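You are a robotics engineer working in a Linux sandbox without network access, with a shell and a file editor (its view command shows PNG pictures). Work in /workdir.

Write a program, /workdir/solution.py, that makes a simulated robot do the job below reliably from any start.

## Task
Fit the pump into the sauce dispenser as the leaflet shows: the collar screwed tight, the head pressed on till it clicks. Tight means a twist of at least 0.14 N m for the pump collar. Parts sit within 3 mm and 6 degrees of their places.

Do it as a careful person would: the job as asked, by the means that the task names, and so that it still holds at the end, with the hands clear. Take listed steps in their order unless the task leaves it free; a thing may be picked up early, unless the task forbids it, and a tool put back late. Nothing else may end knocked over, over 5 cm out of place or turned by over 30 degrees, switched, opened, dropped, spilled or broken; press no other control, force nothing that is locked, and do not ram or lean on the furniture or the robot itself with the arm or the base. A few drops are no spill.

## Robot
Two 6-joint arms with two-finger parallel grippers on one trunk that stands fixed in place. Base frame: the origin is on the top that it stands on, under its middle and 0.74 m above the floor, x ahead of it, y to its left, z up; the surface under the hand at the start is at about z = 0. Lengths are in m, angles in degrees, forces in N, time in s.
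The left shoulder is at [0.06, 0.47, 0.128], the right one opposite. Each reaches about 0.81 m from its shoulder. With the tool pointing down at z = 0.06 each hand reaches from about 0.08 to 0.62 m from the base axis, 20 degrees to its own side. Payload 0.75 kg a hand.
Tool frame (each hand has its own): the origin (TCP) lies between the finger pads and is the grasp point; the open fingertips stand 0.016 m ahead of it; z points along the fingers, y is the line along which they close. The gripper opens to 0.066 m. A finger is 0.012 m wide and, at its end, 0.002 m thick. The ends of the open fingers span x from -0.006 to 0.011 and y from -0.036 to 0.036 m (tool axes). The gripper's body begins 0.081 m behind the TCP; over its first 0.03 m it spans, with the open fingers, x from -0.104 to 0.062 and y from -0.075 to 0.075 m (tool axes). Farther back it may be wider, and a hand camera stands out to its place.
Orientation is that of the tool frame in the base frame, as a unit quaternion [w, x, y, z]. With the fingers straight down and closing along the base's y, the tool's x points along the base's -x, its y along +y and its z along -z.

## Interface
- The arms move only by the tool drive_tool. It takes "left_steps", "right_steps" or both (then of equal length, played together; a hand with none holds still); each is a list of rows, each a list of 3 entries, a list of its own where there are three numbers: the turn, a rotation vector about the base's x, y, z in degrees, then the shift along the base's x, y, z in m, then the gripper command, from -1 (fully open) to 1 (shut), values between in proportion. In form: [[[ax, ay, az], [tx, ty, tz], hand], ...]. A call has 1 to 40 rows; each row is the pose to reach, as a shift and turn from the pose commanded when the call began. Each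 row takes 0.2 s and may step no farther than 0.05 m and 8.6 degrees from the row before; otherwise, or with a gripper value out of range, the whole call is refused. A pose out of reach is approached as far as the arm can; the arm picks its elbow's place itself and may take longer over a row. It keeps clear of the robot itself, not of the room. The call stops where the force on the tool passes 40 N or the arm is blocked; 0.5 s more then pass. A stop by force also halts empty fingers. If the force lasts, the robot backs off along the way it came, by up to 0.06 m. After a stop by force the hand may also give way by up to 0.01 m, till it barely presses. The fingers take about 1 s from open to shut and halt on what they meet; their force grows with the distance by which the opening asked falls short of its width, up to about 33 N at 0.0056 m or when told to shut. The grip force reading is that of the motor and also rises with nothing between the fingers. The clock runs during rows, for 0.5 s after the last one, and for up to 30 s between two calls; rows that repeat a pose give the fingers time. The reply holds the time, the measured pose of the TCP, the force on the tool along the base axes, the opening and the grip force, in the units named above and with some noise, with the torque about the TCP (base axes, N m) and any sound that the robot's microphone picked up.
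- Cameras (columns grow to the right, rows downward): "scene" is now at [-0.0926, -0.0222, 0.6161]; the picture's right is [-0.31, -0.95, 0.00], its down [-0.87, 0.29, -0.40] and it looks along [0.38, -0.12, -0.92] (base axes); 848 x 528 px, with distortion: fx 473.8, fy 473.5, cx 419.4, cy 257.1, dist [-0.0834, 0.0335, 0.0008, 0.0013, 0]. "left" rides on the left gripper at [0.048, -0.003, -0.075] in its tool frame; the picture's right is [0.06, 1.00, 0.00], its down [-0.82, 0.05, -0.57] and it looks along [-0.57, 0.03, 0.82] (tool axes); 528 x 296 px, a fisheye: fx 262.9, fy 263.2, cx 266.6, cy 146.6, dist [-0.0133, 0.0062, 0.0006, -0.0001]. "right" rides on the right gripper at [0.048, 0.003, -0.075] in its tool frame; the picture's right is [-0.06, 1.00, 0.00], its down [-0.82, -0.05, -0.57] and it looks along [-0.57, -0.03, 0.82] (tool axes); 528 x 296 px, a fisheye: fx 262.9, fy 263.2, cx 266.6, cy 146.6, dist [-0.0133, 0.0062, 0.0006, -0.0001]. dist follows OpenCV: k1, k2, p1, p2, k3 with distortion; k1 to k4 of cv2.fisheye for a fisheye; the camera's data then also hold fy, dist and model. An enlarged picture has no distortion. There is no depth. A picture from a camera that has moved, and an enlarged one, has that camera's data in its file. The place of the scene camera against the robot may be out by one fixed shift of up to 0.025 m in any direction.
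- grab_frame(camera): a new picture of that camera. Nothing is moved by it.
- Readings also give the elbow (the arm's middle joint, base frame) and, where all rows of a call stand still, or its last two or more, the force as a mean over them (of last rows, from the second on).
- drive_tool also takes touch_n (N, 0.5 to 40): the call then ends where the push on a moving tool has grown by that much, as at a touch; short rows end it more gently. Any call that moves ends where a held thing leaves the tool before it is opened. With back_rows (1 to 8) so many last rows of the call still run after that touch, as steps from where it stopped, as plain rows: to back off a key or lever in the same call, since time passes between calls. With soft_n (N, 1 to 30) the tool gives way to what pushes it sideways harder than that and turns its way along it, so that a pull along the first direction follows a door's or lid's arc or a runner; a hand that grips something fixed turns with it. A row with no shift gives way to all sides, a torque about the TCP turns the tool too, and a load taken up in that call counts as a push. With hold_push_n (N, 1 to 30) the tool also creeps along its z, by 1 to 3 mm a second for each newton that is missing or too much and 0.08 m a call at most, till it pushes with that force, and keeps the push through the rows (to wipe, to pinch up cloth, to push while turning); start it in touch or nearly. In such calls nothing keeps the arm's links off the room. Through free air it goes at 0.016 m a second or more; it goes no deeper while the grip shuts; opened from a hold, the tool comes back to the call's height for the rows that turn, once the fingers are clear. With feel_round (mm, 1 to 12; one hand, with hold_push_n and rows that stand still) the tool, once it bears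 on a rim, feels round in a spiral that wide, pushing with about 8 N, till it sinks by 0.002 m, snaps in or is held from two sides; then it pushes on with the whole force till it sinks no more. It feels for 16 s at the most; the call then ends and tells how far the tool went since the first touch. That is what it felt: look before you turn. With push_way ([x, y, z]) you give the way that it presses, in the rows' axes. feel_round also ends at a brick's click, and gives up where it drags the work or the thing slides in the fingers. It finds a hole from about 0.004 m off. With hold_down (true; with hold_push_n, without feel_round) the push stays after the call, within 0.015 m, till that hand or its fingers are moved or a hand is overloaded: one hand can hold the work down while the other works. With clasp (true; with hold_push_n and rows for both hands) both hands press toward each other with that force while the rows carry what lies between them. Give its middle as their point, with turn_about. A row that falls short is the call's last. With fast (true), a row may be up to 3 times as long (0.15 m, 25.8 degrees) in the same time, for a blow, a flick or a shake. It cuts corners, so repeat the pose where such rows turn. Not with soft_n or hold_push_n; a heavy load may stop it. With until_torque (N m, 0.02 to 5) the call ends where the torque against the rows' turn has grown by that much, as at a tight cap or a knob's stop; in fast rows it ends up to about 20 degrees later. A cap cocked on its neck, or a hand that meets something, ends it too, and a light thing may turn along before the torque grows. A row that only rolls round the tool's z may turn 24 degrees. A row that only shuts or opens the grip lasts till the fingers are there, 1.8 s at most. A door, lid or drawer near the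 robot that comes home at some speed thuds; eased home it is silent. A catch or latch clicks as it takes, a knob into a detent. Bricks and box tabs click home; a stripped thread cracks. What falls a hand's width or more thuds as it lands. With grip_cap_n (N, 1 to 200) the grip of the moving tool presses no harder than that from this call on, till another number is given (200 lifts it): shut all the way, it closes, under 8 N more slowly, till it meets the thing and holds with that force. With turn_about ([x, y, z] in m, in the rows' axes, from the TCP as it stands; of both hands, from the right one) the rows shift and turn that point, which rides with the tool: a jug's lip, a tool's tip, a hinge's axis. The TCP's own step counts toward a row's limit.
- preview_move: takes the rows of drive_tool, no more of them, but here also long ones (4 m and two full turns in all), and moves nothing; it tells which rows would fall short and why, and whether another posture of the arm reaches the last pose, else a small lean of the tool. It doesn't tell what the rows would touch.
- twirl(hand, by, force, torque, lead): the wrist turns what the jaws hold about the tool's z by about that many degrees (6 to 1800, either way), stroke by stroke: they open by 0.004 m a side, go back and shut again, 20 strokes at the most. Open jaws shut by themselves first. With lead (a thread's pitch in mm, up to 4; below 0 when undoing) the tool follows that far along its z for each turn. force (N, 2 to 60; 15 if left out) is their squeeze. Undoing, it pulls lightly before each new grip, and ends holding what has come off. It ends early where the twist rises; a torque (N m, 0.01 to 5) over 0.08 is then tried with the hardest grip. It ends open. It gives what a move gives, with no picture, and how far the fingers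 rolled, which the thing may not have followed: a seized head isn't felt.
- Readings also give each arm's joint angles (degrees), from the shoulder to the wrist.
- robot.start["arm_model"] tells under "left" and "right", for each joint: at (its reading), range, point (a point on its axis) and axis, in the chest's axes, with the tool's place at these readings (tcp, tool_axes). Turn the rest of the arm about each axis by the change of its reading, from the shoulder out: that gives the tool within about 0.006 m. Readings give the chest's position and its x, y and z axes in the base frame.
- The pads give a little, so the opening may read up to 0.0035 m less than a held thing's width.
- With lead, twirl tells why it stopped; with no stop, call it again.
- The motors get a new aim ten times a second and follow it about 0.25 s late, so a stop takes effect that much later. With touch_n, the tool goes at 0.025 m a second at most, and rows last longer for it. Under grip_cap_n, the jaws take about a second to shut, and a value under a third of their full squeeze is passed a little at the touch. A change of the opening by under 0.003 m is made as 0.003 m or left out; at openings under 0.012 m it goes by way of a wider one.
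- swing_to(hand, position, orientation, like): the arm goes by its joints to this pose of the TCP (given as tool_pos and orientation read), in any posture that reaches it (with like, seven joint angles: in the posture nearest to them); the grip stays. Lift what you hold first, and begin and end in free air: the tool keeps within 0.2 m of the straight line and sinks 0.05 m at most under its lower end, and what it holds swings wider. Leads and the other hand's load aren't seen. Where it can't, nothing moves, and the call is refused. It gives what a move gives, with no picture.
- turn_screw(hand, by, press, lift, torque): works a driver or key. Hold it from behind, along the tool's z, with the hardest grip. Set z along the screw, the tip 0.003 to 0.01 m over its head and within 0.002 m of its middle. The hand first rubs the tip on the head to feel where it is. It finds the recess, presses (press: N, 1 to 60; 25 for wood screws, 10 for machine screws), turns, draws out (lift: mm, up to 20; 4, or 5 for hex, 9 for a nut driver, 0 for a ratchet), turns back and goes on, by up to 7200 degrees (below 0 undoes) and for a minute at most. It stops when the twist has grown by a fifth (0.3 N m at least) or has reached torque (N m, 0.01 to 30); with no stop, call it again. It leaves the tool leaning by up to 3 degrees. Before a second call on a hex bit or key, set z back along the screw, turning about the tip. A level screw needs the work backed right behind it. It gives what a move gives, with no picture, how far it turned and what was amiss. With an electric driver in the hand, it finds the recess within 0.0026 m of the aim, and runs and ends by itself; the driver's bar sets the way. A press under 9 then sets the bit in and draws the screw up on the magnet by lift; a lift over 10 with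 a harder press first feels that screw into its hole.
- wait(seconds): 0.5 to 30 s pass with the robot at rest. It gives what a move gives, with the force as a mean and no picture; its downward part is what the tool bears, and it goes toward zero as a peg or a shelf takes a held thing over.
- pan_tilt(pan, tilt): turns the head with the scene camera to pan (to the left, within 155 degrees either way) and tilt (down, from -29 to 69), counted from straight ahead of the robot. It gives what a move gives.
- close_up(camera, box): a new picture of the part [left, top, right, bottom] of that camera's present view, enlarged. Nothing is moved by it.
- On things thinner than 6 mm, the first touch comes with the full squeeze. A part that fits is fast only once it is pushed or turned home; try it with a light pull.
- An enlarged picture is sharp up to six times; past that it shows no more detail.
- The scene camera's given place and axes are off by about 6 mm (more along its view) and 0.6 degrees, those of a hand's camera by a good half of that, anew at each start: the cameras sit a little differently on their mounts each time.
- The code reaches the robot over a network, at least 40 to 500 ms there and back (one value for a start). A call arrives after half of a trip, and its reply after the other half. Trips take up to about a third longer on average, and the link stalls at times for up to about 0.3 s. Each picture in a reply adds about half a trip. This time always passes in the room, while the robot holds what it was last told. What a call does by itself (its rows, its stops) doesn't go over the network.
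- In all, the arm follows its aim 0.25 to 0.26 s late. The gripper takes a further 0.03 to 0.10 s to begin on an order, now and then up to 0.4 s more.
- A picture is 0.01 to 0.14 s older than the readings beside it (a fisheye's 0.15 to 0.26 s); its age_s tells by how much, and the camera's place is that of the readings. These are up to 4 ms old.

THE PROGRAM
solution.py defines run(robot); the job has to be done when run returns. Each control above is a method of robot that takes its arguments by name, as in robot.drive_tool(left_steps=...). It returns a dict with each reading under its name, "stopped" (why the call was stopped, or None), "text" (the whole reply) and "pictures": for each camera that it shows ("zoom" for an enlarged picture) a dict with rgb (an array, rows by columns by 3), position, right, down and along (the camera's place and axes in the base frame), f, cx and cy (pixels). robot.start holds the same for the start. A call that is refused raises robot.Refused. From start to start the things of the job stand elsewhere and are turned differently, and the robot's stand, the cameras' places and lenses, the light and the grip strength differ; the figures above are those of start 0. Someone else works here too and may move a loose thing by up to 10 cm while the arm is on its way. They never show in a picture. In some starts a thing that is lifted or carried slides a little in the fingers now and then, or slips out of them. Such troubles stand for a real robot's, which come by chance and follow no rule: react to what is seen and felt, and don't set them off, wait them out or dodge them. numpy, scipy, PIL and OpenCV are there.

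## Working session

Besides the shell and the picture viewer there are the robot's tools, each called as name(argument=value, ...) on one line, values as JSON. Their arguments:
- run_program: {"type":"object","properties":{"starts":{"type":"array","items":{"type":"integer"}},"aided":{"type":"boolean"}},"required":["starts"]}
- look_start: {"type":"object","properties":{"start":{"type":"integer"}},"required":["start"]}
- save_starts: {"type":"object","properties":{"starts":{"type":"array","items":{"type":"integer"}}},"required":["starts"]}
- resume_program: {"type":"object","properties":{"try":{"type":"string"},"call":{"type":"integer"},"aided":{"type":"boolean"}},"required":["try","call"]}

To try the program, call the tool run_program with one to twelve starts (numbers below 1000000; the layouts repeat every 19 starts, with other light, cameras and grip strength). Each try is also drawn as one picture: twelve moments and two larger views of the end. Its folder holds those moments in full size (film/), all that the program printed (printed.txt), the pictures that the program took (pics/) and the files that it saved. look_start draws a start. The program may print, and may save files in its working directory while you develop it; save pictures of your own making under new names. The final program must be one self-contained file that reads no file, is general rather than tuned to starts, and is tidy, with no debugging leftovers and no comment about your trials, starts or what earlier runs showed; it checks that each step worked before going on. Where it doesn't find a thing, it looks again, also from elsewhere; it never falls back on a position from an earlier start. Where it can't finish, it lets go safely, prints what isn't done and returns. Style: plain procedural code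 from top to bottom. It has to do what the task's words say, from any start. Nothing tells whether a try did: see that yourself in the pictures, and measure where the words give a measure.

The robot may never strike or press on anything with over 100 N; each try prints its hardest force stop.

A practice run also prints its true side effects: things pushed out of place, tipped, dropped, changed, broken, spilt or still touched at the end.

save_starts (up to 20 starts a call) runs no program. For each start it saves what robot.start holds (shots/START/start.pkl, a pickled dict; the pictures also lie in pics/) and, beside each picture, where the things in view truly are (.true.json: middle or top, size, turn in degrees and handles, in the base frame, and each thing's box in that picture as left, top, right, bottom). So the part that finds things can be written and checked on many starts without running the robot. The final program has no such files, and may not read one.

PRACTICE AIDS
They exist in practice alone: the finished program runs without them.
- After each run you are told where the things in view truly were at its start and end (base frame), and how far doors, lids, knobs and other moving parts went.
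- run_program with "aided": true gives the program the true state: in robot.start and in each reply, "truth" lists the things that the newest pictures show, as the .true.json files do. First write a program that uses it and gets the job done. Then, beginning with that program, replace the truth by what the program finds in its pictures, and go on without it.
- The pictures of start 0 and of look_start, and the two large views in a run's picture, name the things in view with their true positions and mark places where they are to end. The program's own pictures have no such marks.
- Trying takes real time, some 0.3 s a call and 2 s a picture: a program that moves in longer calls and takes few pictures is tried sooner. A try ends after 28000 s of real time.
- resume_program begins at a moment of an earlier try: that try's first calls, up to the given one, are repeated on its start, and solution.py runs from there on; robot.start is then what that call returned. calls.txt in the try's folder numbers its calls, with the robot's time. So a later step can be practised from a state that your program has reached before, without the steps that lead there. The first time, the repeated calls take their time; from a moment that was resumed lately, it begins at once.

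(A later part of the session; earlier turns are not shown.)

```bash
cd /workdir && cat src/e_plan.py src/g_run.py src/z_debug.py dev/d1.py dev/none.py
```

```text
# ---------------------------------------------------------------- planning
# height: where the pads cross the part's axis; depth: how far along the tool that point lies; width: the
# part's width there; pitch: the tool's liked lean from the part's axis; steepest: the most lean with which
# the hand's camera sees the dispenser. The rest are heights of the part's foot over the table: where it
# clears the dispenser, where it is centred by sight, where it is let go, and where it sits.

WAYS = {
    "barrel": dict(height=106, depth=9.5, width=32, pitch=23, steepest=48,
                   clear=136, centred=(84,), release=30, seat=28),
    "spring": dict(height=30, depth=9, width=20, pitch=25, steepest=68,
                   clear=154, centred=(146,), release=123, seat=76),
    "plunger": dict(height=39, depth=8, width=13, pitch=25, steepest=68,
                    clear=154, centred=(146,), release=119, seat=116),
    "collar": dict(height=24, depth=5, width=53, pitch=25, steepest=58,
                   clear=191, centred=(183, 146, 134), release=118, seat=115),
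    "head": dict(height=13.5, depth=8, width=34, pitch=20, steepest=48,
                 clear=195, centred=(187, 179), release=164.5, seat=164.5),
}
PITCHES = (0, 12, 24, 32, 39, 45, 55, 65)
THREAD, COLLAR_HOME = 3, 105.7   # mm: the collar's way in a turn, and the height of its foot when tight


def grasp_for(name, heading, pitch):
    """The tool's pose on a part, in the part's frame."""
    way, rotation = WAYS[name], tool_rotation(heading, pitch)
    pad = [0 if name == "collar" else 2.5, 0, way["depth"]]
    return frame((UP * way["height"] - rotation @ pad) * MM, rotation)


def on_dispenser(height, yaw=0):
    """The pose of a part on the dispenser's axis, with its foot so many mm over the table."""
    return things["dispenser"] @ spin(yaw) @ rise(height * MM)


def shunned(hand, q):
    """A cost for postures near those in which the present step has met with trouble."""
    return 6 * sum(hand == other and np.abs(q - bad).max() < 30 for other, bad in now["troubles"])


def strain(hand, poses, around, width, margin=0.0):
    """How ill a run of tool poses suits the arm: 0 and up, infinite where it can't be done."""
    cost, last = 0, None
    for T in poses:
        q = joints_for(hand, T)
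        if q is None or (last is not None and np.abs(q - last).max() > 70):
            return np.inf
        gap = clearance(hand, q, around, width) - margin
        if gap < 0.002:
            return np.inf
        cost = max(cost, (max(0, 0.03 - gap) / 0.012) ** 2 + (max(0, 55 - q[2]) / 15) ** 2
                   + (max(0, 32 - q[4]) / 9) ** 2 + (q[3] / 70) ** 2 + (q[5] / 130) ** 4 + shunned(hand, q))
        last = q
    return cost


def pick_poses(T):
    """For a grasp pose T: the tool's poses to look from, to grip at and to lift to."""
    return [T @ rise(-0.055), T, rise(0.045) @ T]


def place_poses(name, hand, yaw, grasp):
    """The tool's poses to look from, far enough back to see the dispenser's top, to enter at and to let go at."""
    way = WAYS[name]
    entry = on_dispenser(way["clear"], yaw) @ grasp
    end = on_dispenser(way["release"], yaw) @ grasp
    eye, along, back = (entry @ now["mount"][hand])[:3, 3], entry[:3, 2], unit(entry[:3, 0] * [1, 1, 0])
    beyond = (things["dispenser"][:3, 3] - eye - along * (0.102 - eye[2]) / along[2]) @ back
    return [frame(max(0.045, beyond + 0.02) * back + 0.005 * UP) @ entry, entry, end]


def best_seat(name, hand, grasp, around):
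    """The least strain with which the hand sets the part in, and the part's turn on the dispenser for it."""
    if angle_between(grasp[:3, 2], -UP) > WAYS[name]["steepest"]:
        return np.inf, 0
    return min((strain(hand, place_poses(name, hand, yaw, grasp), around, WAYS[name]["width"] * MM + 0.012), yaw)
               for yaw in ([0] if name == "head" else range(0, 360, 15)))


def best_grip(name, T):
    """The hand and the grasp for a part at T: one that serves to set it in if there is any, or else to move it."""
    around, found = obstacles(name), []
    for hand, pitch in product(HANDS, PITCHES):
        lean = (abs(pitch - WAYS[name]["pitch"]) / 20) ** 2
        common = None if name == "head" else best_seat(name, hand, grasp_for(name, 0, pitch), around)[0]
        for heading in range(0, 360, 15):
            if name == "head" and abs(np.cos(np.radians(heading))) > 0.75:
                continue
            grasp = grasp_for(name, heading, pitch)
            cost = lean + strain(hand, pick_poses(T @ grasp), around, OPEN)
            if cost < np.inf:
                seating = best_seat(name, hand, grasp, around)[0] if common is None else common
                found.append((cost + min(seating, 50), hand, grasp))
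    need(found, f"neither hand can take the {name}")
    plans = [plan[1:] for plan in sorted(found, key=lambda plan: plan[0])[:30]]
    return next(((hand, grasp) for hand, grasp in plans if within_reach(hand, T @ grasp)), plans[0])


def free_places(hand, grasp):
    """Upright poses on the table round the dispenser at which the hand can leave a part, the best first."""
    around, found = obstacles(), []
    middle = things["dispenser"][:3, 3] if "dispenser" in things else [0.25, 0, 0]
    for distance, direction in product((0.17, 0.23, 0.3), range(0, 360, 20)):
        place = middle + rz(direction) @ [distance, 0, 0]
        room = min(distance_to(shape, apply(back, [place + 0.02 * UP]) / MM)[0] for shape, back in around)
        for yaw in range(0, 360, 30) if room > 60 and -0.1 < place[0] < 0.5 and abs(place[1]) < 0.4 else ():
            T = frame(place, rz(yaw))
            cost = strain(hand, pick_poses(T @ grasp), around, OPEN) + 10 * distance + 10 * abs(place[1]) + 200 / room
            if cost < np.inf:
                found.append((cost, T))
    return [T for _, T in sorted(found, key=lambda place: place[0])]


def stroke_plans():
    """Ways to turn the collar, the best first, as (cost, hand, the tool's pitch, its first heading, the arc)."""
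    around, found = obstacles(), []
    headings = np.arange(720, 0, -10)
    for hand, pitch in product(HANDS, (0, 8, 15, 22, 30, 40)):
        free = {}
        for heading in headings[:36]:
            T = things["dispenser"] @ fitted["collar"] @ grasp_for("collar", heading, pitch)
            q, over = joints_for(hand, T), joints_for(hand, rise(0.05) @ T)
            if q is not None and over is not None and over[2] > 32 and abs(q[5]) < 150 and 20 < q[4] < 119:
                if clearance(hand, q, around, fingertips=False) > 0.015:
                    free[heading % 360] = shunned(hand, over)
        run = 0
        for heading in headings:
            run = (run + 1) * (heading % 360 in free)
            if run > 6:
                arc = 10 * (run - 1)
                cost = 600 / arc + pitch / 6 + (hand != now["hand"]) / 2 + free[(heading + arc) % 360]
                found.append((cost, hand, pitch, heading + arc, arc))
    return sorted(found)


# ------------------------------------------------------------------ the job

def begin(robot):
    """Take in the first readings, and lift the hands over everything on the table."""
    for record in (now, things, fitted, held):
        record.clear()
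    pictures = robot.start["pictures"]
    now.update(robot=robot, read={}, grip=dict.fromkeys(HANDS, -1.0), skew=dict.fromkeys(HANDS, np.eye(4)),
               scene_error=np.eye(4), scene_stated=stated_pose(pictures["scene"]), checked=set(), hand="left",
               troubles=[], goal=(None, None))
    take_readings(robot.start)
    now["aim"] = {hand: turn(rotvec(now["read"][hand][:3, :3].round())) for hand in HANDS}
    now["ordered"] = {hand: wrist_solution(hand, now["read"][hand]) for hand in HANDS}
    now["mount"] = {hand: inv(now["read"][hand]) @ stated_pose(pictures[hand]) for hand in HANDS}


def calibrate():
    """Check the three cameras against the robot's own body, and clear the scene camera's view."""
    for hand in HANDS:
        calibrated = calibrate_mount(hand)
        park(hand)
        need(calibrated or calibrate_mount(hand), f"the {hand} camera does not show the fingers")
    take_readings(now["robot"].pan_tilt(pan=0, tilt=69))
    whole_scene()
    need(calibrate_scene(), "the scene camera does not show the foot of its mast")


def back_off():
    """After trouble: get the working hand free. It keeps a part that it holds, unless that is down on its seat."""
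    hand = now["hand"]
    now["checked"].discard(hand)
    if not holding():
        set_grip(hand, OPEN)
    elif "dispenser" in things:
        sideways, up, _, _ = offset(held_pose(), WAYS[held["name"]]["seat"])
        if sideways < 12 and up < 8:
            leave(held["name"])
    if tool_pose(hand)[2, 3] < 0.25:
        lift(hand)


def attempt(step, *arguments):
    """Carry out a step, beginning it again after trouble; True if it has worked."""
    now["troubles"].clear()
    for _ in range(6):
        try:
            step(*arguments)
            return True
        except (RuntimeError, now["robot"].Refused) as trouble:
            print(f"Trouble: {trouble}.")
            now["troubles"].append(now["goal"])
            back_off()
    return False


def run(robot):
    begin(robot)
    steps = [("checking the cameras", calibrate),
             ("putting the barrel in", fit_part, "barrel"),
             ("putting the spring in", fit_part, "spring"),
             ("putting the plunger in", fit_part, "plunger"),
             ("putting the collar on", fit_part, "collar"),
             ("screwing the collar tight", screw_collar),
             ("pressing the head on", fit_head)]
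    while steps and attempt(*steps[0][1:]):
        steps.pop(0)
    attempt(set_down)
    for hand in HANDS:
        park(hand)
    if steps:
        print("Not done: " + ", ".join(step[0] for step in steps) + ".")
    else:
        print("The pump is fitted: the collar is tight and the head has clicked on.")


# ---- development hooks
import json, pickle, time, traceback
from PIL import Image
np.set_printoptions(precision=4,suppress=True,linewidth=200)
DBG={'n':0,'t0':time.time()}
_print=print
_log=open('log.txt','a')
def print(*a,**k):
    _print(*a,**k,file=_log); _log.flush()
    if a and isinstance(a[0],str) and a[0].startswith(('Not done','The pump','Trouble')): _print(*a)
def label(model):
    return '+'.join(next((k for k,v in SHAPES.items() if v is s),'other')[:4] for s,_ in model)
def mmv(v): return np.round(np.array(v)*1e3,1).tolist()
_match=match
def match(model,T,picture,span,doubt,blockers=()):
    t=time.process_time(); U,q=_match(model,T,picture,span,doubt,blockers)
    if picture is not None:
        DBG['n']+=1
        pickle.dump(dict(jpg=cv2.imencode('.jpg',picture['rgb'],[1,95])[1],model=model,T=T,U=U,q=q,span=span,doubt=doubt,blockers=blockers,name=label(model),cam={k:picture[k] for k in('T','f','cx','cy','camera')}),open('ov_%03d.pkl'%DBG['n'],'wb'))
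    print('    m#%d'%DBG['n'],picture and picture['camera'],label(model),'q %.2f'%q,'d',mmv(U[:3,3]-T[:3,3]),'rot',rotvec(U[:3,:3]@T[:3,:3].T).round(1).tolist(),'t=%.0f'%now['reply']['time'],'(%.1fs)'%(time.process_time()-t))
    return U,q
class Spy:
    def __init__(s,r): s.r=r; s.start=r.start; s.Refused=r.Refused; s.n=0
    def __getattr__(s,k):
        def f(**kw):
            s.n+=1; r=getattr(s.r,k)(**kw)
            if r.get('truth'): DBG['truth']=r['truth']
            with open('calls.pkl','ab') as out: pickle.dump((s.n,k,kw,{a:b for a,b in r.items() if a!='pictures'}),out)
            extra={a:b for a,b in r.items() if a not in s.start and a not in('truth',) and 'joints allow' not in a and 'of its own' not in a and 'mean force' not in a and a!='stops so far' and k!='preview_move'}
            if extra or r.get('stopped'): print('  call',s.n,k,r.get('stopped'),extra)
            return r
        return f
def truth(name):
    for t in DBG.get('truth') or ():
        if name in t['name']: return [t[k] for k in('centre','yaw','tilt','foot_top_z')]
def traced(name,after=None,before=False):
    f=globals()[name]
    def g(*a,**k):
        args=[x for x in a if isinstance(x,(str,int,float))]
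        if before: print('>',name,args,'call',now['robot'].n,'t=%.0f real=%.0f'%(now['reply']['time'],time.time()-DBG['t0']))
        r=f(*a,**k)
        if after: print('  <',name,args,after(r,*a))
        return r
    globals()[name]=g
def state(hand):
    r=now['reply']; return 'p %s F %s tw %.3f w %.1f/%.0f q6 %.0f'%(mmv(tool_pose(hand)[:3,3]),r[hand+'_contact_force'],twist(hand),opening(hand)*1e3,r[hand+'_finger_force'],r[hand+'_joint angles'][-1])
def rel(T):
    D=inv(things['dispenser'])@T; return 'rel %s tilt %s yaw %.1f'%(mmv(D[:3,3]),np.degrees(D[:2,2]).round(1),bearing(D[:,0]))
def snapshot():
    pickle.dump(dict(now={k:v for k,v in now.items() if k not in('robot','reply')},things=things,fitted=fitted,held=held,start=now['robot'].start),open('state_%d.pkl'%now['robot'].n,'wb'))
    return ''
for n in ('fit_part','screw_collar','fit_head','take','bring','set_down','check_hand','back_off','find_label','press','right_head','let_go','inspect','sink'): traced(n,before=True)
traced('survey',lambda r:{k:mmv(v[:3,3])+[round(bearing(v[:,0]))] for k,v in things.items()})
traced('attempt',lambda r,*a:(r,snapshot()))
traced('best_grip',lambda r,n,T:(r[0],round(angle_between(r[1][:3,2],-UP)),joints_for(r[0],T@r[1]).round().tolist()))
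traced('within_reach',lambda r,*a:r)
traced('stroke_plans',lambda r:r[:1])
traced('see_dispenser',lambda r,h,s:(rel(held_pose()) if held else '')+' skew %s %s '%(mmv(now['skew'][h][:3,3]),rotvec(now['skew'][h][:3,:3]).round(1))+state(h)+(' TRUTH %s'%truth(held['name']) if held and DBG.get('truth') else ''))
traced('lower',lambda r,h,T:'err %s '%mmv(tool_pose(h)[:3,3]-T[:3,3])+state(h))
traced('see_part',lambda r,h,n,z:(None if r is None else rel(r),truth(n)))
traced('close_in',lambda r,n,h,g,T:'err %s %s '%(mmv((inv(tool_pose(h))@r@g)[:3,3]),rotvec((inv(tool_pose(h))@r@g)[:3,:3]).round(1))+state(h))
traced('roll',lambda r,h,a:state(h)); traced('bear_down',lambda r,h,*a:state(h)+' lean %s'%np.degrees(tool_pose(h)[:2,2]).round(1))
traced('read_label',lambda r,p:(r,bearing(things['dispenser'][:,0])))
_travel=travel
def travel(h,T):
    r=_travel(h,T)
    if not r: print('  travel FAILED',h,mmv(T[:3,3]),state(h))
    return r
_run=run
def run(robot):
    try: _run(Spy(robot))
    except Exception as e: print(traceback.format_exc()); _print("CRASH",repr(e))
    print('end real=%.0f'%(time.time()-DBG['t0']),'calls',now['robot'].n,'t',now['reply']['time'])
def resume(robot,path):
    S=pickle.load(open(path,'rb')); robot=Spy(robot); first=robot.start; robot.start=S['start']
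    now.update(S['now'],robot=robot); things.update(S['things']); fitted.update(S['fitted']); held.update(S['held']); take_readings(first)
    return robot


def drop_test(name,mode,rng):
    if not attempt(lambda:(survey(),name=='head' and find_label(),take(name))): print('RESULT',name,'not taken'); return
    hand=held['hand']
    cost,yaw=best_seat(name,hand,inv(held['pose']),obstacles())
    if mode and cost<np.inf:
        goal=joints_for(hand,place_poses(name,hand,yaw,inv(held['pose']))[0])
        path=route(hand,joints_now(hand),goal,extent(model_of(name),held['pose'])[::20],opening(hand))
        k=len(path) if mode==2 else max(1,int(len(path)*rng.uniform(0.15,0.75)))
        drive(hand,[arm_at(hand,q)[1] for q in path[:k]])
    where=mmv(held_pose()[:3,3])
    set_grip(hand,OPEN); now['robot'].wait(seconds=3); back_off()
    for h in HANDS: park(h)
    ov=whole_scene(); t=truth(name); n=now['robot'].n
    top=picture_of('scene',extent(model_of('dispenser'),things['dispenser']),0.03)
    pickle.dump(dict(name=name,truth=DBG.get('truth'),pics=[{k:p[k] for k in('rgb','T','f','cx','cy','camera')} for p in (ov,top)]),open('drop_%d.pkl'%n,'wb')); snapshot()
    print('DROPPED',name,mode,where,t,'call',n)
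    ok=attempt(lambda:(survey(),bring(name)))
    print('RESULT',name,'mode',mode,'from',where,t,'ok',ok,'troubles',len(now['troubles']),'call',n); _print('RESULT',name,mode,t and t[2],t and t[0][2],ok,len(now['troubles']))
    if holding(): lift(held['hand'])
    attempt(set_down)

def _run(robot):
    begin(robot); attempt(calibrate)
    rng=np.random.default_rng(int(robot.start['pictures']['scene']['rgb'].sum())%100000)
    for name in rng.permutation(list(WAYS)).tolist()[:4]:
        drop_test(name,int(rng.choice([0,1,1,2])),rng)
```

```bash
cd /workdir && cat src/f_steps.py
```

```text
# ------------------------------------------------------ the hands' own eyes
SEEN = 0.33   # the share of a part's edges that has to match


def sight(hand, name, T, span):
    """A free-standing part as the hand's camera sees it near T."""
    picture = picture_of(hand, extent(model_of(name), T), span)
    around = in_the_way(name, "block")
    if T[2, 3] > 0.015 and "block" in things and norm(T[:2, 3] - things["block"][:2, 3]) < 0.1:
        around.append((SHAPES["block"], T @ rise(-0.026)))
    doubt = (0.6 * span / MM, 0.6 * span / MM, 1 if name == "spring" else 2, 8)
    seen, quality = match(model_of(name), T, picture, span, doubt, around)
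    if quality < SEEN:
        things.pop(name, None)
    need(quality >= SEEN, f"the {name} is not where it was")
    return seen


def see_held(picture=None):
    """Measure how the part lies in the fingers.

    The spring's distance shows badly against the dispenser, so there it is kept unless the outline has moved.
    """
    need(holding(), "the part has slipped out of the fingers")
    name, hand, T = held["name"], held["hand"], held_pose()
    faint = name == "spring" and picture is not None
    picture = picture or picture_of(hand, extent(model_of(name), T), 0.012)
    for span, doubt in ((0.005, (3, 3, 1.5, 3)), (0.015, (8, 8, 12, 12))):
        seen, quality = match(model_of(name), T, picture, span, doubt, in_the_way(name))
        if quality >= SEEN:
            middle = apply(T, 0.025 * UP)
            shift, ray = apply(seen, 0.025 * UP) - middle, unit(middle - picture["T"][:3, 3])
            if faint and norm(np.cross(shift, ray)) < 0.001:
                seen = frame(-ray * (shift @ ray)) @ seen
            held["pose"] = inv(tool_pose(hand)) @ seen
            return
    need(False, f"the {name} does not show clearly in the fingers")


def see_dispenser(hand, span):
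    """Look at the dispenser, and at the part in the hand, and correct the hand's readings by it; the picture."""
    model, T = model_of("dispenser"), things["dispenser"]
    points = extent(model, T)
    if held.get("hand") == hand:
        points = np.vstack([points, extent(model_of(held["name"]), held_pose())])
    picture = picture_of(hand, points[points[:, 2] > 0.08], span)
    need(picture, "the dispenser is out of the hand's view")
    if held.get("hand") == hand:
        see_held(picture)
    doubt, least = ((15, 15, 4, 4), 0.4) if span > 0.01 else ((5, 5, 1.5, 1.5), SEEN)
    seen, quality = match(model, T, picture, span, doubt, in_the_way("dispenser"))
    need(quality > least and register(hand, seen, T), "the dispenser is not where it was")
    return dict(picture, T=camera_pose(hand))


def check_hand(hand):
    """Find out how far a hand's readings are off, from a look at the dispenser."""
    if hand not in now["checked"]:
        need(go_and_look(viewpoints(on_dispenser(150)[:3, 3], 0.22, [hand])), "the hand can't look at the dispenser")
        see_dispenser(hand, 0.03)
        now["checked"].add(hand)


def offset(T, height, yaw=0):
    """How a pose lies from one on the dispenser's axis: sideways and in height (mm), in tilt and turn (degrees)."""
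    D = inv(on_dispenser(height, yaw)) @ T
    return norm(D[:2, 3]) / MM, D[2, 3] / MM, angle_between(D[:3, 2], UP), bearing(D[:3, 0])


def see_part(hand, name, T):
    """The pose of a part that was left on the dispenser near T; None if it does not show there."""
    picture = picture_of(hand, extent(model_of(name), T), 0.015)
    for span, doubt in ((0.006, (1, 6, 1.5, 8)), (0.02, (8, 15, 10, 20))):
        seen, quality = match(model_of(name), T, picture, span, doubt, in_the_way(name))
        if quality >= SEEN:
            return seen
    return None


def find_label():
    """Turn the dispenser's pose so that its -y face is the one with the label, which the spout is to stand over."""
    T = things["dispenser"]
    picture = picture_of("scene", extent(model_of("dispenser"), T), 0.05)
    if picture and read_label(picture):
        return
    for side in (1, -1):
        point, outward = apply(T, [0, 0.08 * side, 0.06]), side * T[:3, 1]
        views = [(cost, hand, V) for cost, hand, V in viewpoints(point, 0.28, free_hands())
                 if unit((V @ now["mount"][hand])[:3, 3] - point) @ outward > 0.33]
        hand = go_and_look(views)
        if hand:
            see_dispenser(hand, 0.03)
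            if read_label(picture_of(hand, np.array([point]), 0.08)):
                return
    need(False, "the label can't be made out")


# ------------------------------------------------------------ handling parts

def close_in(name, hand, grasp, T):
    """Bring the open fingers round a part that stands at T, under the hand's eye, and shut them; its pose."""
    park(HANDS[hand == "left"])
    now["hand"] = hand
    set_grip(hand, OPEN)
    need(travel(hand, pick_poses(T @ grasp)[0]), f"the hand can't get to the {name}")
    seen = sight(hand, name, T, 0.025)
    need(norm(seen[:3, 3] - T[:3, 3]) < 0.025, f"the {name} has been moved")
    need(settle(hand, seen @ grasp @ rise(-0.028), 1.5, 3), "the hand has met something")
    seen = sight(hand, name, seen, 0.008)
    for _ in range(3):
        need(settle(hand, seen @ grasp, 0.8, 1.0), "the hand has met something")
        seen = sight(hand, name, seen, 0.005)
        if (np.abs((inv(tool_pose(hand)) @ seen @ grasp)[:3, 3]) < np.array([2, 1.3, 2]) * MM).all():
            break
    set_grip(hand, 0)
    need(gripping(hand, name), f"the fingers have not closed on the {name}")
    return seen


def lift(hand):
    """Raise the tool straight up, till what it holds is clear of the table and of the dispenser's stack."""
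    height = 0.045
    if held and "dispenser" in things and offset(held_pose(), 0)[0] < 40:
        height = max(0.02, WAYS[held["name"]]["clear"] * MM + 0.004 - held_pose()[2, 3])
    settle(hand, rise(height) @ tool_pose(hand), 4, 3)


def take(name):
    find(name)
    hand, grasp = best_grip(name, things[name])
    check_hand(hand)
    seen = close_in(name, hand, grasp, things[name])
    held.update(name=name, hand=hand, pose=inv(tool_pose(hand)) @ seen)
    del things[name]
    lift(hand)
    see_held()


def let_go(hand, name):
    """Open the fingers and draw them back along their own length."""
    set_grip(hand, WAYS[name]["width"] * MM + 0.013)
    held.clear()
    glide(hand, tool_pose(hand) @ rise(-0.05), 0.012)
    set_grip(hand, OPEN)


def centre(height, yaw):
    """Bring the held part onto the dispenser's axis at a height, looking after each move."""
    hand = held["hand"]
    for limit in (0.8, 0.8, 1.0, 1.2, 1.6):
        need(settle(hand, on_dispenser(height, yaw) @ inv(held["pose"]), 0.5), "the part has met something")
        see_dispenser(hand, 0.005)
        sideways, up, tilt, _ = offset(held_pose(), height, yaw)
        if sideways < limit and abs(up) < 2 + 2 * limit and tilt < 2 * limit:
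            return
    need(False, "the part can't be centred")


def sink(name, yaw):
    """Lower the centred part to where it is let go; if it catches on the way, centre it anew and try again."""
    hand, way = held["hand"], WAYS[name]
    for _ in range(4):
        lower(hand, on_dispenser(way["release"], yaw) @ inv(held["pose"]))
        see_dispenser(hand, 0.005)
        if offset(held_pose(), way["release"])[1] < 6:
            return
        centre(way["centred"][-1], yaw)
    need(False, f"the {name} does not go in")


def set_down():
    """Stand the part that a hand holds, if there is one, on a free place on the table."""
    for T in free_places(held["hand"], inv(held["pose"]))[:3] if holding() else ():
        name, hand, goal = held["name"], held["hand"], T @ inv(held["pose"])
        if travel(hand, rise(0.045) @ goal) and holding():
            settle(hand, rise(0.012) @ goal)
            lower(hand, rise(-0.012) @ goal)
            things[name] = T
            let_go(hand, name)
        if not holding():
            return


def bring(name):
    """Take the part, bring it to the dispenser and centre it over its place; its turn there."""
    if not holding():
        take(name)
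    hand, way = held["hand"], WAYS[name]
    cost, yaw = best_seat(name, hand, inv(held["pose"]), obstacles())
    if cost == np.inf:
        set_down()
    need(cost < np.inf, f"the {name} has to be taken anew")
    arrived = travel(hand, place_poses(name, hand, yaw, inv(held["pose"]))[0])
    need(holding(), f"the {name} has slipped out of the fingers")
    need(arrived, "the hand can't get to the dispenser")
    see_dispenser(hand, 0.025)
    need(settle(hand, on_dispenser(way["clear"], yaw) @ inv(held["pose"]), 2, 3), "the part has met something")
    for height in way["centred"]:
        centre(height, yaw)
    return yaw


def inspect(name, near):
    """See how a fitted part lies: from where the working hand is, if that is near, and else from other sides."""
    T = things["dispenser"] @ fitted[name]
    for hand in [now["hand"]] * near + sorted(HANDS, key=lambda other: other != now["hand"]):
        if near or go_and_look(viewpoints(on_dispenser(150)[:3, 3], 0.16, [hand], (0, 6, 12))):
            see_dispenser(hand, 0.015 if near else 0.03)
            seen = see_part(hand, name, T)
            if seen is not None:
                return seen
        near = False
    del fitted[name]
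    need(False, f"the {name} is not to be seen in its place")


# ---------------------------------------------------------------- the steps

TWIST = 0.26   # N m: enough over the 0.14 asked for to cover the error of the reading


def leave(name):
    """Let go of a part that has been set in."""
    fitted[name] = rise(WAYS[name]["seat"] * MM)
    let_go(held["hand"], name)


def take_again(name, seen):
    things[name] = seen
    del fitted[name]
    need(False, f"the {name} sits amiss")


def fit_part(name):
    """Set a part on the dispenser and see that it sits."""
    survey()
    fresh = name not in fitted
    if fresh:
        sink(name, bring(name))
        leave(name)
    seen = inspect(name, fresh and name != "spring")
    sideways, up, tilt, _ = offset(seen, WAYS[name]["seat"])
    if sideways > 2.5 or abs(up) > 3.5 or tilt > 5:
        take_again(name, seen)


def twist(hand):
    """The torque (N m) with which the last joint turns the tool clockwise."""
    return -now["read"][hand][:3, 2] @ now["reply"][hand + "_ft_torque"]


def roll(hand, angle):
    return send(hand, [(turn(now["aim"][hand][:, 2] * angle), np.zeros(3))] * 3)


def tighten(hand, friction):
    """Turn the gripped collar on by small steps, with a firmer and firmer grip, till it bears the full twist."""
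    for force in (12, 16, 22):
        set_grip(hand, 0, force)
        for _ in range(6):
            if not (roll(hand, 1.5) and gripping(hand, "collar")):
                return False
            if twist(hand) - friction > TWIST:
                return True
    return False


def collar_height(hand):
    """Look at the dispenser and measure how far down the collar has got."""
    see_dispenser(hand, 0.006)
    seen = see_part(hand, "collar", things["dispenser"] @ fitted["collar"])
    need(seen is not None, "the collar is not to be seen on the neck")
    fitted["collar"] = rise(offset(seen, 0)[1] * MM)
    return fitted["collar"][2, 3] / MM


def screw_collar():
    """Run the collar down the neck by strokes, the last one slowly, and tighten it with a fresh grip."""
    survey()
    ways = stroke_plans()
    need(ways, "neither hand can turn the collar")
    _, hand, pitch, first, arc = ways[0]
    check_hand(hand)
    park(HANDS[hand == "left"])
    now["hand"] = hand

    def pose(angle):
        return things["dispenser"] @ fitted["collar"] @ grasp_for("collar", first - angle, pitch)

    def descent(angle):
        return rise(-THREAD * MM * angle / 360)

    set_grip(hand, OPEN)
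    need(travel(hand, rise(0.05) @ pose(0)), "the hand can't get to the collar")
    see_dispenser(hand, 0.028)
    settle(hand, rise(0.035) @ pose(0), 1.5, 3)
    snug = False
    for _ in range(1700 // arc + 6):
        last = collar_height(hand) - THREAD * arc / 360 < COLLAR_HOME + 1
        angles = np.linspace(3, arc, arc // (4 if last else 7) + 1)[1:]
        need(settle(hand, pose(0), 1.0), "the hand has met something")
        roll(hand, 3)
        friction = twist(hand)
        set_grip(hand, 0, 12 if last else 8)
        need(gripping(hand, "collar"), "the fingers have not closed on the collar")
        tight = snug and tighten(hand, friction)
        stroke = [rise(-0.003) @ descent(angle) @ pose(angle) for angle in angles]
        stopped = not snug and not drive(hand, stroke, until_torque=0.12)
        turned = angles[np.argmin([norm(rotvec(T[:3, :3] @ tool_pose(hand)[:3, :3].T)) for T in stroke])]
        set_grip(hand, OPEN)
        if tight:
            break
        fitted["collar"] = descent(turned) @ fitted["collar"]
        snug = stopped or (not snug and fitted["collar"][2, 3] / MM < COLLAR_HOME + 0.8)
        drive(hand, [pose(angle) for angle in np.linspace(turned, 0, int(turned // 7) + 2)[1:]])
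    glide(hand, rise(0.05) @ tool_pose(hand), 0.012)
    need(tight, "the collar does not come tight")
    need(abs(collar_height(hand) - COLLAR_HOME) < 2.2, "the collar has stopped short of its seat")
    fitted["collar"] = rise(COLLAR_HOME * MM)


def press(hand, depth):
    """Bear down till the head clicks or the tool has sunk by a depth (m), and take the load off again."""
    T, pressed, clicked = tool_pose(hand), 0, False
    while pressed < 0.11 and not clicked and tool_pose(hand)[2, 3] > T[2, 3] - depth:
        moved = bear_down(hand, T, 0.004)
        clicked = any(sound in str(now["reply"].get("heard")) for sound in ("snap", "click"))
        pressed += 0.004
        if not moved:
            return clicked
    ahead = pressed - (T[2, 3] - tool_pose(hand)[2, 3]) - 0.005
    for _ in range(3 if ahead > 0 else 0):
        bear_down(hand, T, -ahead / 3)
    return clicked


def right_head(seen, turn_it, press_it):
    """Turn the head on its stem till the spout stands over the label, and press on its top with the fingertips."""
    hand, grasp = best_grip("head", seen)
    check_hand(hand)
    seen = close_in("head", hand, grasp, seen)
    if turn_it:
        axis = frame(seen[:3, 3])
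        settle(hand, axis @ spin(-offset(seen, 0)[3]) @ inv(axis) @ tool_pose(hand), 1.5, 3)
    gripped = tool_pose(hand)
    let_go(hand, "head")
    if press_it:
        set_grip(hand, 0.014)
        settle(hand, rise(0.026) @ gripped, 1)
        press(hand, 0.02)
        glide(hand, gripped @ rise(-0.05), 0.012)
        set_grip(hand, OPEN)


def fit_head():
    """Press the head onto the stem till it clicks, and see that it is down with its spout over the label."""
    survey()
    find_label()
    seat, fresh = WAYS["head"]["seat"], "head" not in fitted
    if fresh:
        bring("head")
        if not press(held["hand"], (offset(held_pose(), seat)[1] + 3) * MM):
            see_dispenser(held["hand"], 0.008)
            need(offset(held_pose(), seat)[1] < 8, "the head has not gone onto the stem")
        leave("head")
    for again in range(4):
        seen = inspect("head", fresh or again > 0)
        sideways, up, _, yaw = offset(seen, seat)
        if sideways > 5 or up > 9:
            take_again("head", seen)
        if up < 2.5 and abs(yaw) < 3:
            return
        right_head(seen, abs(yaw) > 2, up > 2)
    need(False, "the head does not sit as it should")
```

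run_program(starts=[87,88,89,90,91,92,93,94,95,96,97,98], aided=false)

```text
start 87: the program ran to its end; ended at 562 s after 363 calls; force stops 0; side effects: none; picture: runs/040_start87/film.png
truly, at the start (base frame, m): sauce dispenser middle [0.235, 0.014, 0.06], turned -85.0 degrees; pump barrel middle [0.068, 0.157, 0.056], turned -156.0 degrees; pump spring middle [0.277, 0.223, 0.046], turned -101.0 degrees; pump plunger middle [0.265, 0.165, 0.055], turned -101.0 degrees; pump collar middle [0.377, -0.057, 0.019], turned -116.0 degrees; pump head middle [0.245, -0.233, 0.012], turned 102.0 degrees; pump parts block middle [0.277, 0.223, 0.018], turned -101.0 degrees; pump leaflet middle [0.468, 0.319, 0.133], turned -96.0 degrees
truly, at the end (base frame, m): sauce dispenser middle [0.234, 0.014, 0.06], turned -85.0 degrees; pump barrel middle [0.235, 0.013, 0.084], turned -135.0 degrees; pump spring middle [0.234, 0.012, 0.096], turned -157.0 degrees; pump plunger middle [0.234, 0.013, 0.145], turned -100.0 degrees; pump collar middle [0.234, 0.014, 0.125], turned -152.0 degrees; pump head middle [0.207, 0.01, 0.177], turned -83.0 degrees; pump leaflet middle [0.468, 0.319, 0.133], turned -96.0 degrees; pump parts block middle [0.276, 0.224, 0.018], turned -102.0 degrees
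The pump is fitted: the collar is tight and the head has clicked on.

start 88: the program ran to its end; ended at 505 s after 345 calls; force stops 0; side effects: none; picture: runs/040_start88/film.png
truly, at the start (base frame, m): sauce dispenser middle [0.157, -0.085, 0.06], turned 86.0 degrees; pump barrel middle [0.059, 0.182, 0.056], turned -16.0 degrees; pump spring middle [0.229, 0.122, 0.046], turned -69.0 degrees; pump plunger middle [0.25, 0.066, 0.055], turned -69.0 degrees; pump collar middle [0.077, -0.329, 0.019], turned -63.0 degrees; pump head middle [0.212, -0.21, 0.012], turned -82.0 degrees; pump leaflet middle [0.436, 0.181, 0.133], turned -91.0 degrees
truly, at the end (base frame, m): sauce dispenser middle [0.157, -0.085, 0.06], turned 86.0 degrees; pump barrel middle [0.157, -0.085, 0.084], turned -4.0 degrees; pump spring middle [0.157, -0.086, 0.096], turned -76.0 degrees; pump plunger middle [0.156, -0.085, 0.145], turned -79.0 degrees; pump collar middle [0.157, -0.085, 0.125], turned -87.0 degrees; pump head middle [0.184, -0.086, 0.177], turned 88.0 degrees; pump leaflet middle [0.436, 0.181, 0.133], turned -91.0 degrees
The pump is fitted: the collar is tight and the head has clicked on.

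start 89: the program ran to its end; ended at 585 s after 386 calls; force stops 0; side effects: none; picture: runs/040_start89/film.png
truly, at the start (base frame, m): sauce dispenser middle [0.396, -0.06, 0.06], turned -170.0 degrees; pump barrel middle [0.223, -0.021, 0.056], turned -135.0 degrees; pump spring middle [0.347, 0.191, 0.046], turned -68.0 degrees; pump plunger middle [0.369, 0.136, 0.055], turned -68.0 degrees; pump collar middle [0.533, -0.12, 0.019], turned 170.0 degrees; pump head middle [0.245, -0.405, 0.012], turned -56.0 degrees; pump parts block middle [0.347, 0.191, 0.018], turned -68.0 degrees; pump leaflet middle [0.577, 0.265, 0.133], turned -91.0 degrees
truly, at the end (base frame, m): sauce dispenser middle [0.396, -0.06, 0.06], turned -170.0 degrees; pump barrel middle [0.396, -0.06, 0.084], turned -170.0 degrees; pump spring middle [0.396, -0.061, 0.096], turned -99.0 degrees; pump plunger middle [0.396, -0.06, 0.145], turned -95.0 degrees; pump collar middle [0.396, -0.06, 0.125], turned 126.0 degrees; pump head middle [0.39, -0.033, 0.177], turned -168.0 degrees; pump leaflet middle [0.577, 0.265, 0.133], turned -91.0 degrees; pump parts block middle [0.346, 0.193, 0.018], turned -68.0 degrees
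The pump is fitted: the collar is tight and the head has clicked on.

start 90: the program ran to its end; ended at 550 s after 397 calls; force stops 0; side effects: none; picture: runs/040_start90/film.png
truly, at the start (base frame, m): sauce dispenser middle [0.354, -0.116, 0.06], turned 165.0 degrees; pump barrel middle [0.179, 0.088, 0.056], turned 138.0 degrees; pump spring middle [0.424, 0.136, 0.046], turned -70.0 degrees; pump plunger middle [0.445, 0.079, 0.055], turned -70.0 degrees; pump collar middle [0.16, -0.19, 0.019], turned 34.0 degrees; pump head middle [0.459, -0.338, 0.012], turned 154.0 degrees; pump parts block middle [0.424, 0.136, 0.018], turned -70.0 degrees; pump leaflet middle [0.661, 0.126, 0.133], turned -90.0 degrees
truly, at the end (base frame, m): sauce dispenser middle [0.354, -0.116, 0.06], turned 165.0 degrees; pump barrel middle [0.354, -0.116, 0.084], turned 100.0 degrees; pump spring middle [0.353, -0.115, 0.096], turned -102.0 degrees; pump plunger middle [0.354, -0.117, 0.145], turned -106.0 degrees; pump collar middle [0.354, -0.116, 0.125], turned -15.0 degrees; pump head middle [0.36, -0.09, 0.177], turned 167.0 degrees
The pump is fitted: the collar is tight and the head has clicked on.

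start 91: the program ran to its end; ended at 495 s after 356 calls; force stops 0; side effects: none; picture: runs/040_start91/film.png
truly, at the start (base frame, m): sauce dispenser middle [0.237, -0.032, 0.06], turned -92.0 degrees; pump barrel middle [0.214, 0.145, 0.056], turned -131.0 degrees; pump spring middle [0.304, 0.164, 0.046], turned -98.0 degrees; pump plunger middle [0.295, 0.105, 0.055], turned -98.0 degrees; pump collar middle [0.393, -0.116, 0.019], turned -155.0 degrees; pump head middle [0.382, -0.299, 0.012], turned -126.0 degrees; pump parts block middle [0.304, 0.164, 0.018], turned -98.0 degrees; pump leaflet middle [0.488, 0.195, 0.133], turned -93.0 degrees
truly, at the end (base frame, m): sauce dispenser middle [0.237, -0.032, 0.06], turned -92.0 degrees; pump barrel middle [0.237, -0.032, 0.084], turned -148.0 degrees; pump spring middle [0.237, -0.032, 0.096], turned -117.0 degrees; pump plunger middle [0.237, -0.032, 0.145], turned -121.0 degrees; pump collar middle [0.237, -0.032, 0.125], turned -179.0 degrees; pump head middle [0.21, -0.031, 0.177], turned -91.0 degrees; pump leaflet middle [0.488, 0.195, 0.133], turned -93.0 degrees
The pump is fitted: the collar is tight and the head has clicked on.

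start 92: the program ran to its end; ended at 538 s after 358 calls; force stops 0; side effects: none; picture: runs/040_start92/film.png
truly, at the start (base frame, m): sauce dispenser middle [0.23, -0.032, 0.06], turned -122.0 degrees; pump barrel middle [0.328, 0.263, 0.056], turned 105.0 degrees; pump spring middle [0.248, 0.191, 0.046], turned -87.0 degrees; pump plunger middle [0.25, 0.131, 0.055], turned -87.0 degrees; pump collar middle [0.328, -0.2, 0.019], turned 166.0 degrees; pump head middle [0.174, -0.347, 0.012], turned 140.0 degrees; pump parts block middle [0.248, 0.191, 0.018], turned -87.0 degrees; pump leaflet middle [0.525, 0.25, 0.133], turned -81.0 degrees
truly, at the end (base frame, m): sauce dispenser middle [0.23, -0.032, 0.06], turned -122.0 degrees; pump barrel middle [0.23, -0.032, 0.084], turned 88.0 degrees; pump spring middle [0.23, -0.034, 0.096], turned -111.0 degrees; pump plunger middle [0.23, -0.032, 0.145], turned -105.0 degrees; pump collar middle [0.23, -0.032, 0.125], turned 154.0 degrees; pump head middle [0.206, -0.019, 0.177], turned -119.0 degrees; pump leaflet middle [0.525, 0.25, 0.133], turned -81.0 degrees; pump parts block middle [0.248, 0.191, 0.018], turned -87.0 degrees
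The pump is fitted: the collar is tight and the head has clicked on.

start 93: the program ran to its end; ended at 638 s after 362 calls; force stops 0; side effects: none; picture: runs/040_start93/film.png
truly, at the start (base frame, m): sauce dispenser middle [0.273, -0.053, 0.06], turned 76.0 degrees; pump barrel middle [0.26, 0.201, 0.056], turned 154.0 degrees; pump spring middle [0.132, 0.172, 0.046], turned -59.0 degrees; pump plunger middle [0.163, 0.121, 0.055], turned -59.0 degrees; pump collar middle [0.078, -0.145, 0.019], turned -14.0 degrees; pump head middle [0.268, -0.263, 0.012], turned -28.0 degrees; pump leaflet middle [0.467, 0.26, 0.133], turned -86.0 degrees; pump parts block middle [0.132, 0.172, 0.018], turned -59.0 degrees
truly, at the end (base frame, m): sauce dispenser middle [0.273, -0.053, 0.06], turned 76.0 degrees; pump barrel middle [0.273, -0.053, 0.084], turned 151.0 degrees; pump spring middle [0.272, -0.053, 0.096], turned -88.0 degrees; pump plunger middle [0.273, -0.053, 0.145], turned -75.0 degrees; pump collar middle [0.273, -0.053, 0.125], turned -33.0 degrees; pump head middle [0.3, -0.06, 0.177], turned 74.0 degrees; pump leaflet middle [0.467, 0.26, 0.133], turned -86.0 degrees
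The pump is fitted: the collar is tight and the head has clicked on.

start 94: the program ran to its end; ended at 526 s after 345 calls; force stops 0; side effects: none; picture: runs/040_start94/film.png
truly, at the start (base frame, m): sauce dispenser middle [0.175, 0.034, 0.06], turned -92.0 degrees; pump barrel middle [0.265, 0.351, 0.056], turned 137.0 degrees; pump spring middle [0.297, 0.25, 0.046], turned -99.0 degrees; pump plunger middle [0.287, 0.191, 0.055], turned -99.0 degrees; pump collar middle [0.198, -0.098, 0.019], turned 88.0 degrees; pump head middle [0.421, -0.204, 0.012], turned 21.0 degrees; pump leaflet middle [0.477, 0.264, 0.133], turned -95.0 degrees; pump parts block middle [0.297, 0.25, 0.018], turned -99.0 degrees
truly, at the end (base frame, m): sauce dispenser middle [0.175, 0.034, 0.06], turned -92.0 degrees; pump barrel middle [0.174, 0.033, 0.084], turned 90.0 degrees; pump spring middle [0.176, 0.033, 0.096], turned -118.0 degrees; pump plunger middle [0.174, 0.033, 0.145], turned -137.0 degrees; pump collar middle [0.175, 0.034, 0.125], turned 65.0 degrees; pump head middle [0.147, 0.034, 0.177], turned -91.0 degrees; pump leaflet middle [0.477, 0.264, 0.133], turned -95.0 degrees; pump parts block middle [0.296, 0.251, 0.018], turned -100.0 degrees
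The pump is fitted: the collar is tight and the head has clicked on.

start 95: the program ran to its end; ended at 455 s after 337 calls; force stops 0; side effects: none; picture: runs/040_start95/film.png
truly, at the start (base frame, m): sauce dispenser middle [0.205, -0.024, 0.06], turned -114.0 degrees; pump barrel middle [0.296, 0.135, 0.056], turned -8.0 degrees; pump spring middle [0.136, 0.194, 0.046], turned -64.0 degrees; pump plunger middle [0.162, 0.14, 0.055], turned -64.0 degrees; pump collar middle [0.17, -0.195, 0.019], turned 84.0 degrees; pump head middle [0.075, -0.256, 0.012], turned -94.0 degrees; pump leaflet middle [0.469, 0.251, 0.133], turned -80.0 degrees; pump parts block middle [0.136, 0.194, 0.018], turned -64.0 degrees
truly, at the end (base frame, m): sauce dispenser middle [0.205, -0.024, 0.06], turned -114.0 degrees; pump barrel middle [0.205, -0.024, 0.084], turned -17.0 degrees; pump spring middle [0.204, -0.024, 0.096], turned -82.0 degrees; pump plunger middle [0.205, -0.024, 0.145], turned -83.0 degrees; pump collar middle [0.205, -0.024, 0.125], turned 137.0 degrees; pump head middle [0.179, -0.014, 0.177], turned -111.0 degrees; pump leaflet middle [0.469, 0.251, 0.133], turned -80.0 degrees
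The pump is fitted: the collar is tight and the head has clicked on.

start 96: the program ran to its end; ended at 525 s after 403 calls; force stops 0; side effects: none; picture: runs/040_start96/film.png
truly, at the start (base frame, m): sauce dispenser middle [0.321, 0.011, 0.06], turned -87.0 degrees; pump barrel middle [0.391, 0.254, 0.056], turned 174.0 degrees; pump spring middle [0.335, 0.194, 0.046], turned -105.0 degrees; pump plunger middle [0.32, 0.136, 0.055], turned -105.0 degrees; pump collar middle [0.197, -0.374, 0.019], turned 153.0 degrees; pump head middle [0.304, -0.121, 0.012], turned -43.0 degrees; pump parts block middle [0.335, 0.194, 0.018], turned -105.0 degrees; pump leaflet middle [0.601, 0.182, 0.133], turned -90.0 degrees
truly, at the end (base frame, m): sauce dispenser middle [0.321, 0.011, 0.06], turned -87.0 degrees; pump barrel middle [0.321, 0.011, 0.084], turned 149.0 degrees; pump spring middle [0.323, 0.012, 0.096], turned -106.0 degrees; pump plunger middle [0.322, 0.012, 0.145], turned -103.0 degrees; pump collar middle [0.321, 0.011, 0.125], turned -32.0 degrees; pump head middle [0.294, 0.01, 0.177], turned -86.0 degrees; pump parts block middle [0.336, 0.195, 0.018], turned -103.0 degrees
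The pump is fitted: the collar is tight and the head has clicked on.

start 97: the program ran to its end; ended at 644 s after 377 calls; force stops 0; side effects: none; picture: runs/040_start97/film.png
truly, at the start (base frame, m): sauce dispenser middle [0.156, -0.06, 0.06], turned 52.0 degrees; pump barrel middle [0.027, 0.114, 0.056], turned 105.0 degrees; pump spring middle [0.243, 0.188, 0.046], turned -92.0 degrees; pump plunger middle [0.241, 0.128, 0.055], turned -92.0 degrees; pump collar middle [0.34, -0.136, 0.019], turned 126.0 degrees; pump head middle [0.119, -0.252, 0.012], turned 74.0 degrees; pump leaflet middle [0.424, 0.28, 0.133], turned -98.0 degrees; pump parts block middle [0.243, 0.188, 0.018], turned -92.0 degrees
truly, at the end (base frame, m): sauce dispenser middle [0.156, -0.06, 0.06], turned 52.0 degrees; pump spring middle [0.157, -0.06, 0.096], turned -89.0 degrees; pump plunger middle [0.156, -0.06, 0.145], turned -89.0 degrees; pump collar middle [0.156, -0.06, 0.125], turned 123.0 degrees; pump head middle [0.177, -0.078, 0.177], turned 51.0 degrees; pump leaflet middle [0.424, 0.28, 0.133], turned -98.0 degrees; pump parts block middle [0.243, 0.188, 0.018], turned -92.0 degrees
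The pump is fitted: the collar is tight and the head has clicked on.

start 98: the program ran to its end; ended at 506 s after 347 calls; force stops 0; side effects: none; picture: runs/040_start98/film.png
truly, at the start (base frame, m): sauce dispenser middle [0.2, -0.08, 0.06], turned 157.0 degrees; pump barrel middle [0.296, 0.26, 0.056], turned 175.0 degrees; pump spring middle [0.309, 0.144, 0.046], turned -66.0 degrees; pump plunger middle [0.333, 0.089, 0.055], turned -66.0 degrees; pump collar middle [0.345, -0.256, 0.019], turned 42.0 degrees; pump head middle [0.356, -0.387, 0.012], turned -18.0 degrees; pump leaflet middle [0.529, 0.182, 0.133], turned -98.0 degrees; pump parts block middle [0.309, 0.144, 0.018], turned -66.0 degrees
truly, at the end (base frame, m): sauce dispenser middle [0.2, -0.08, 0.06], turned 157.0 degrees; pump barrel middle [0.2, -0.081, 0.084], turned 151.0 degrees; pump spring middle [0.2, -0.08, 0.096], turned -108.0 degrees; pump plunger middle [0.201, -0.081, 0.145], turned -67.0 degrees; pump collar middle [0.2, -0.08, 0.125], turned 40.0 degrees; pump head middle [0.212, -0.056, 0.177], turned 156.0 degrees
The pump is fitted: the collar is tight and the head has clicked on.
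```

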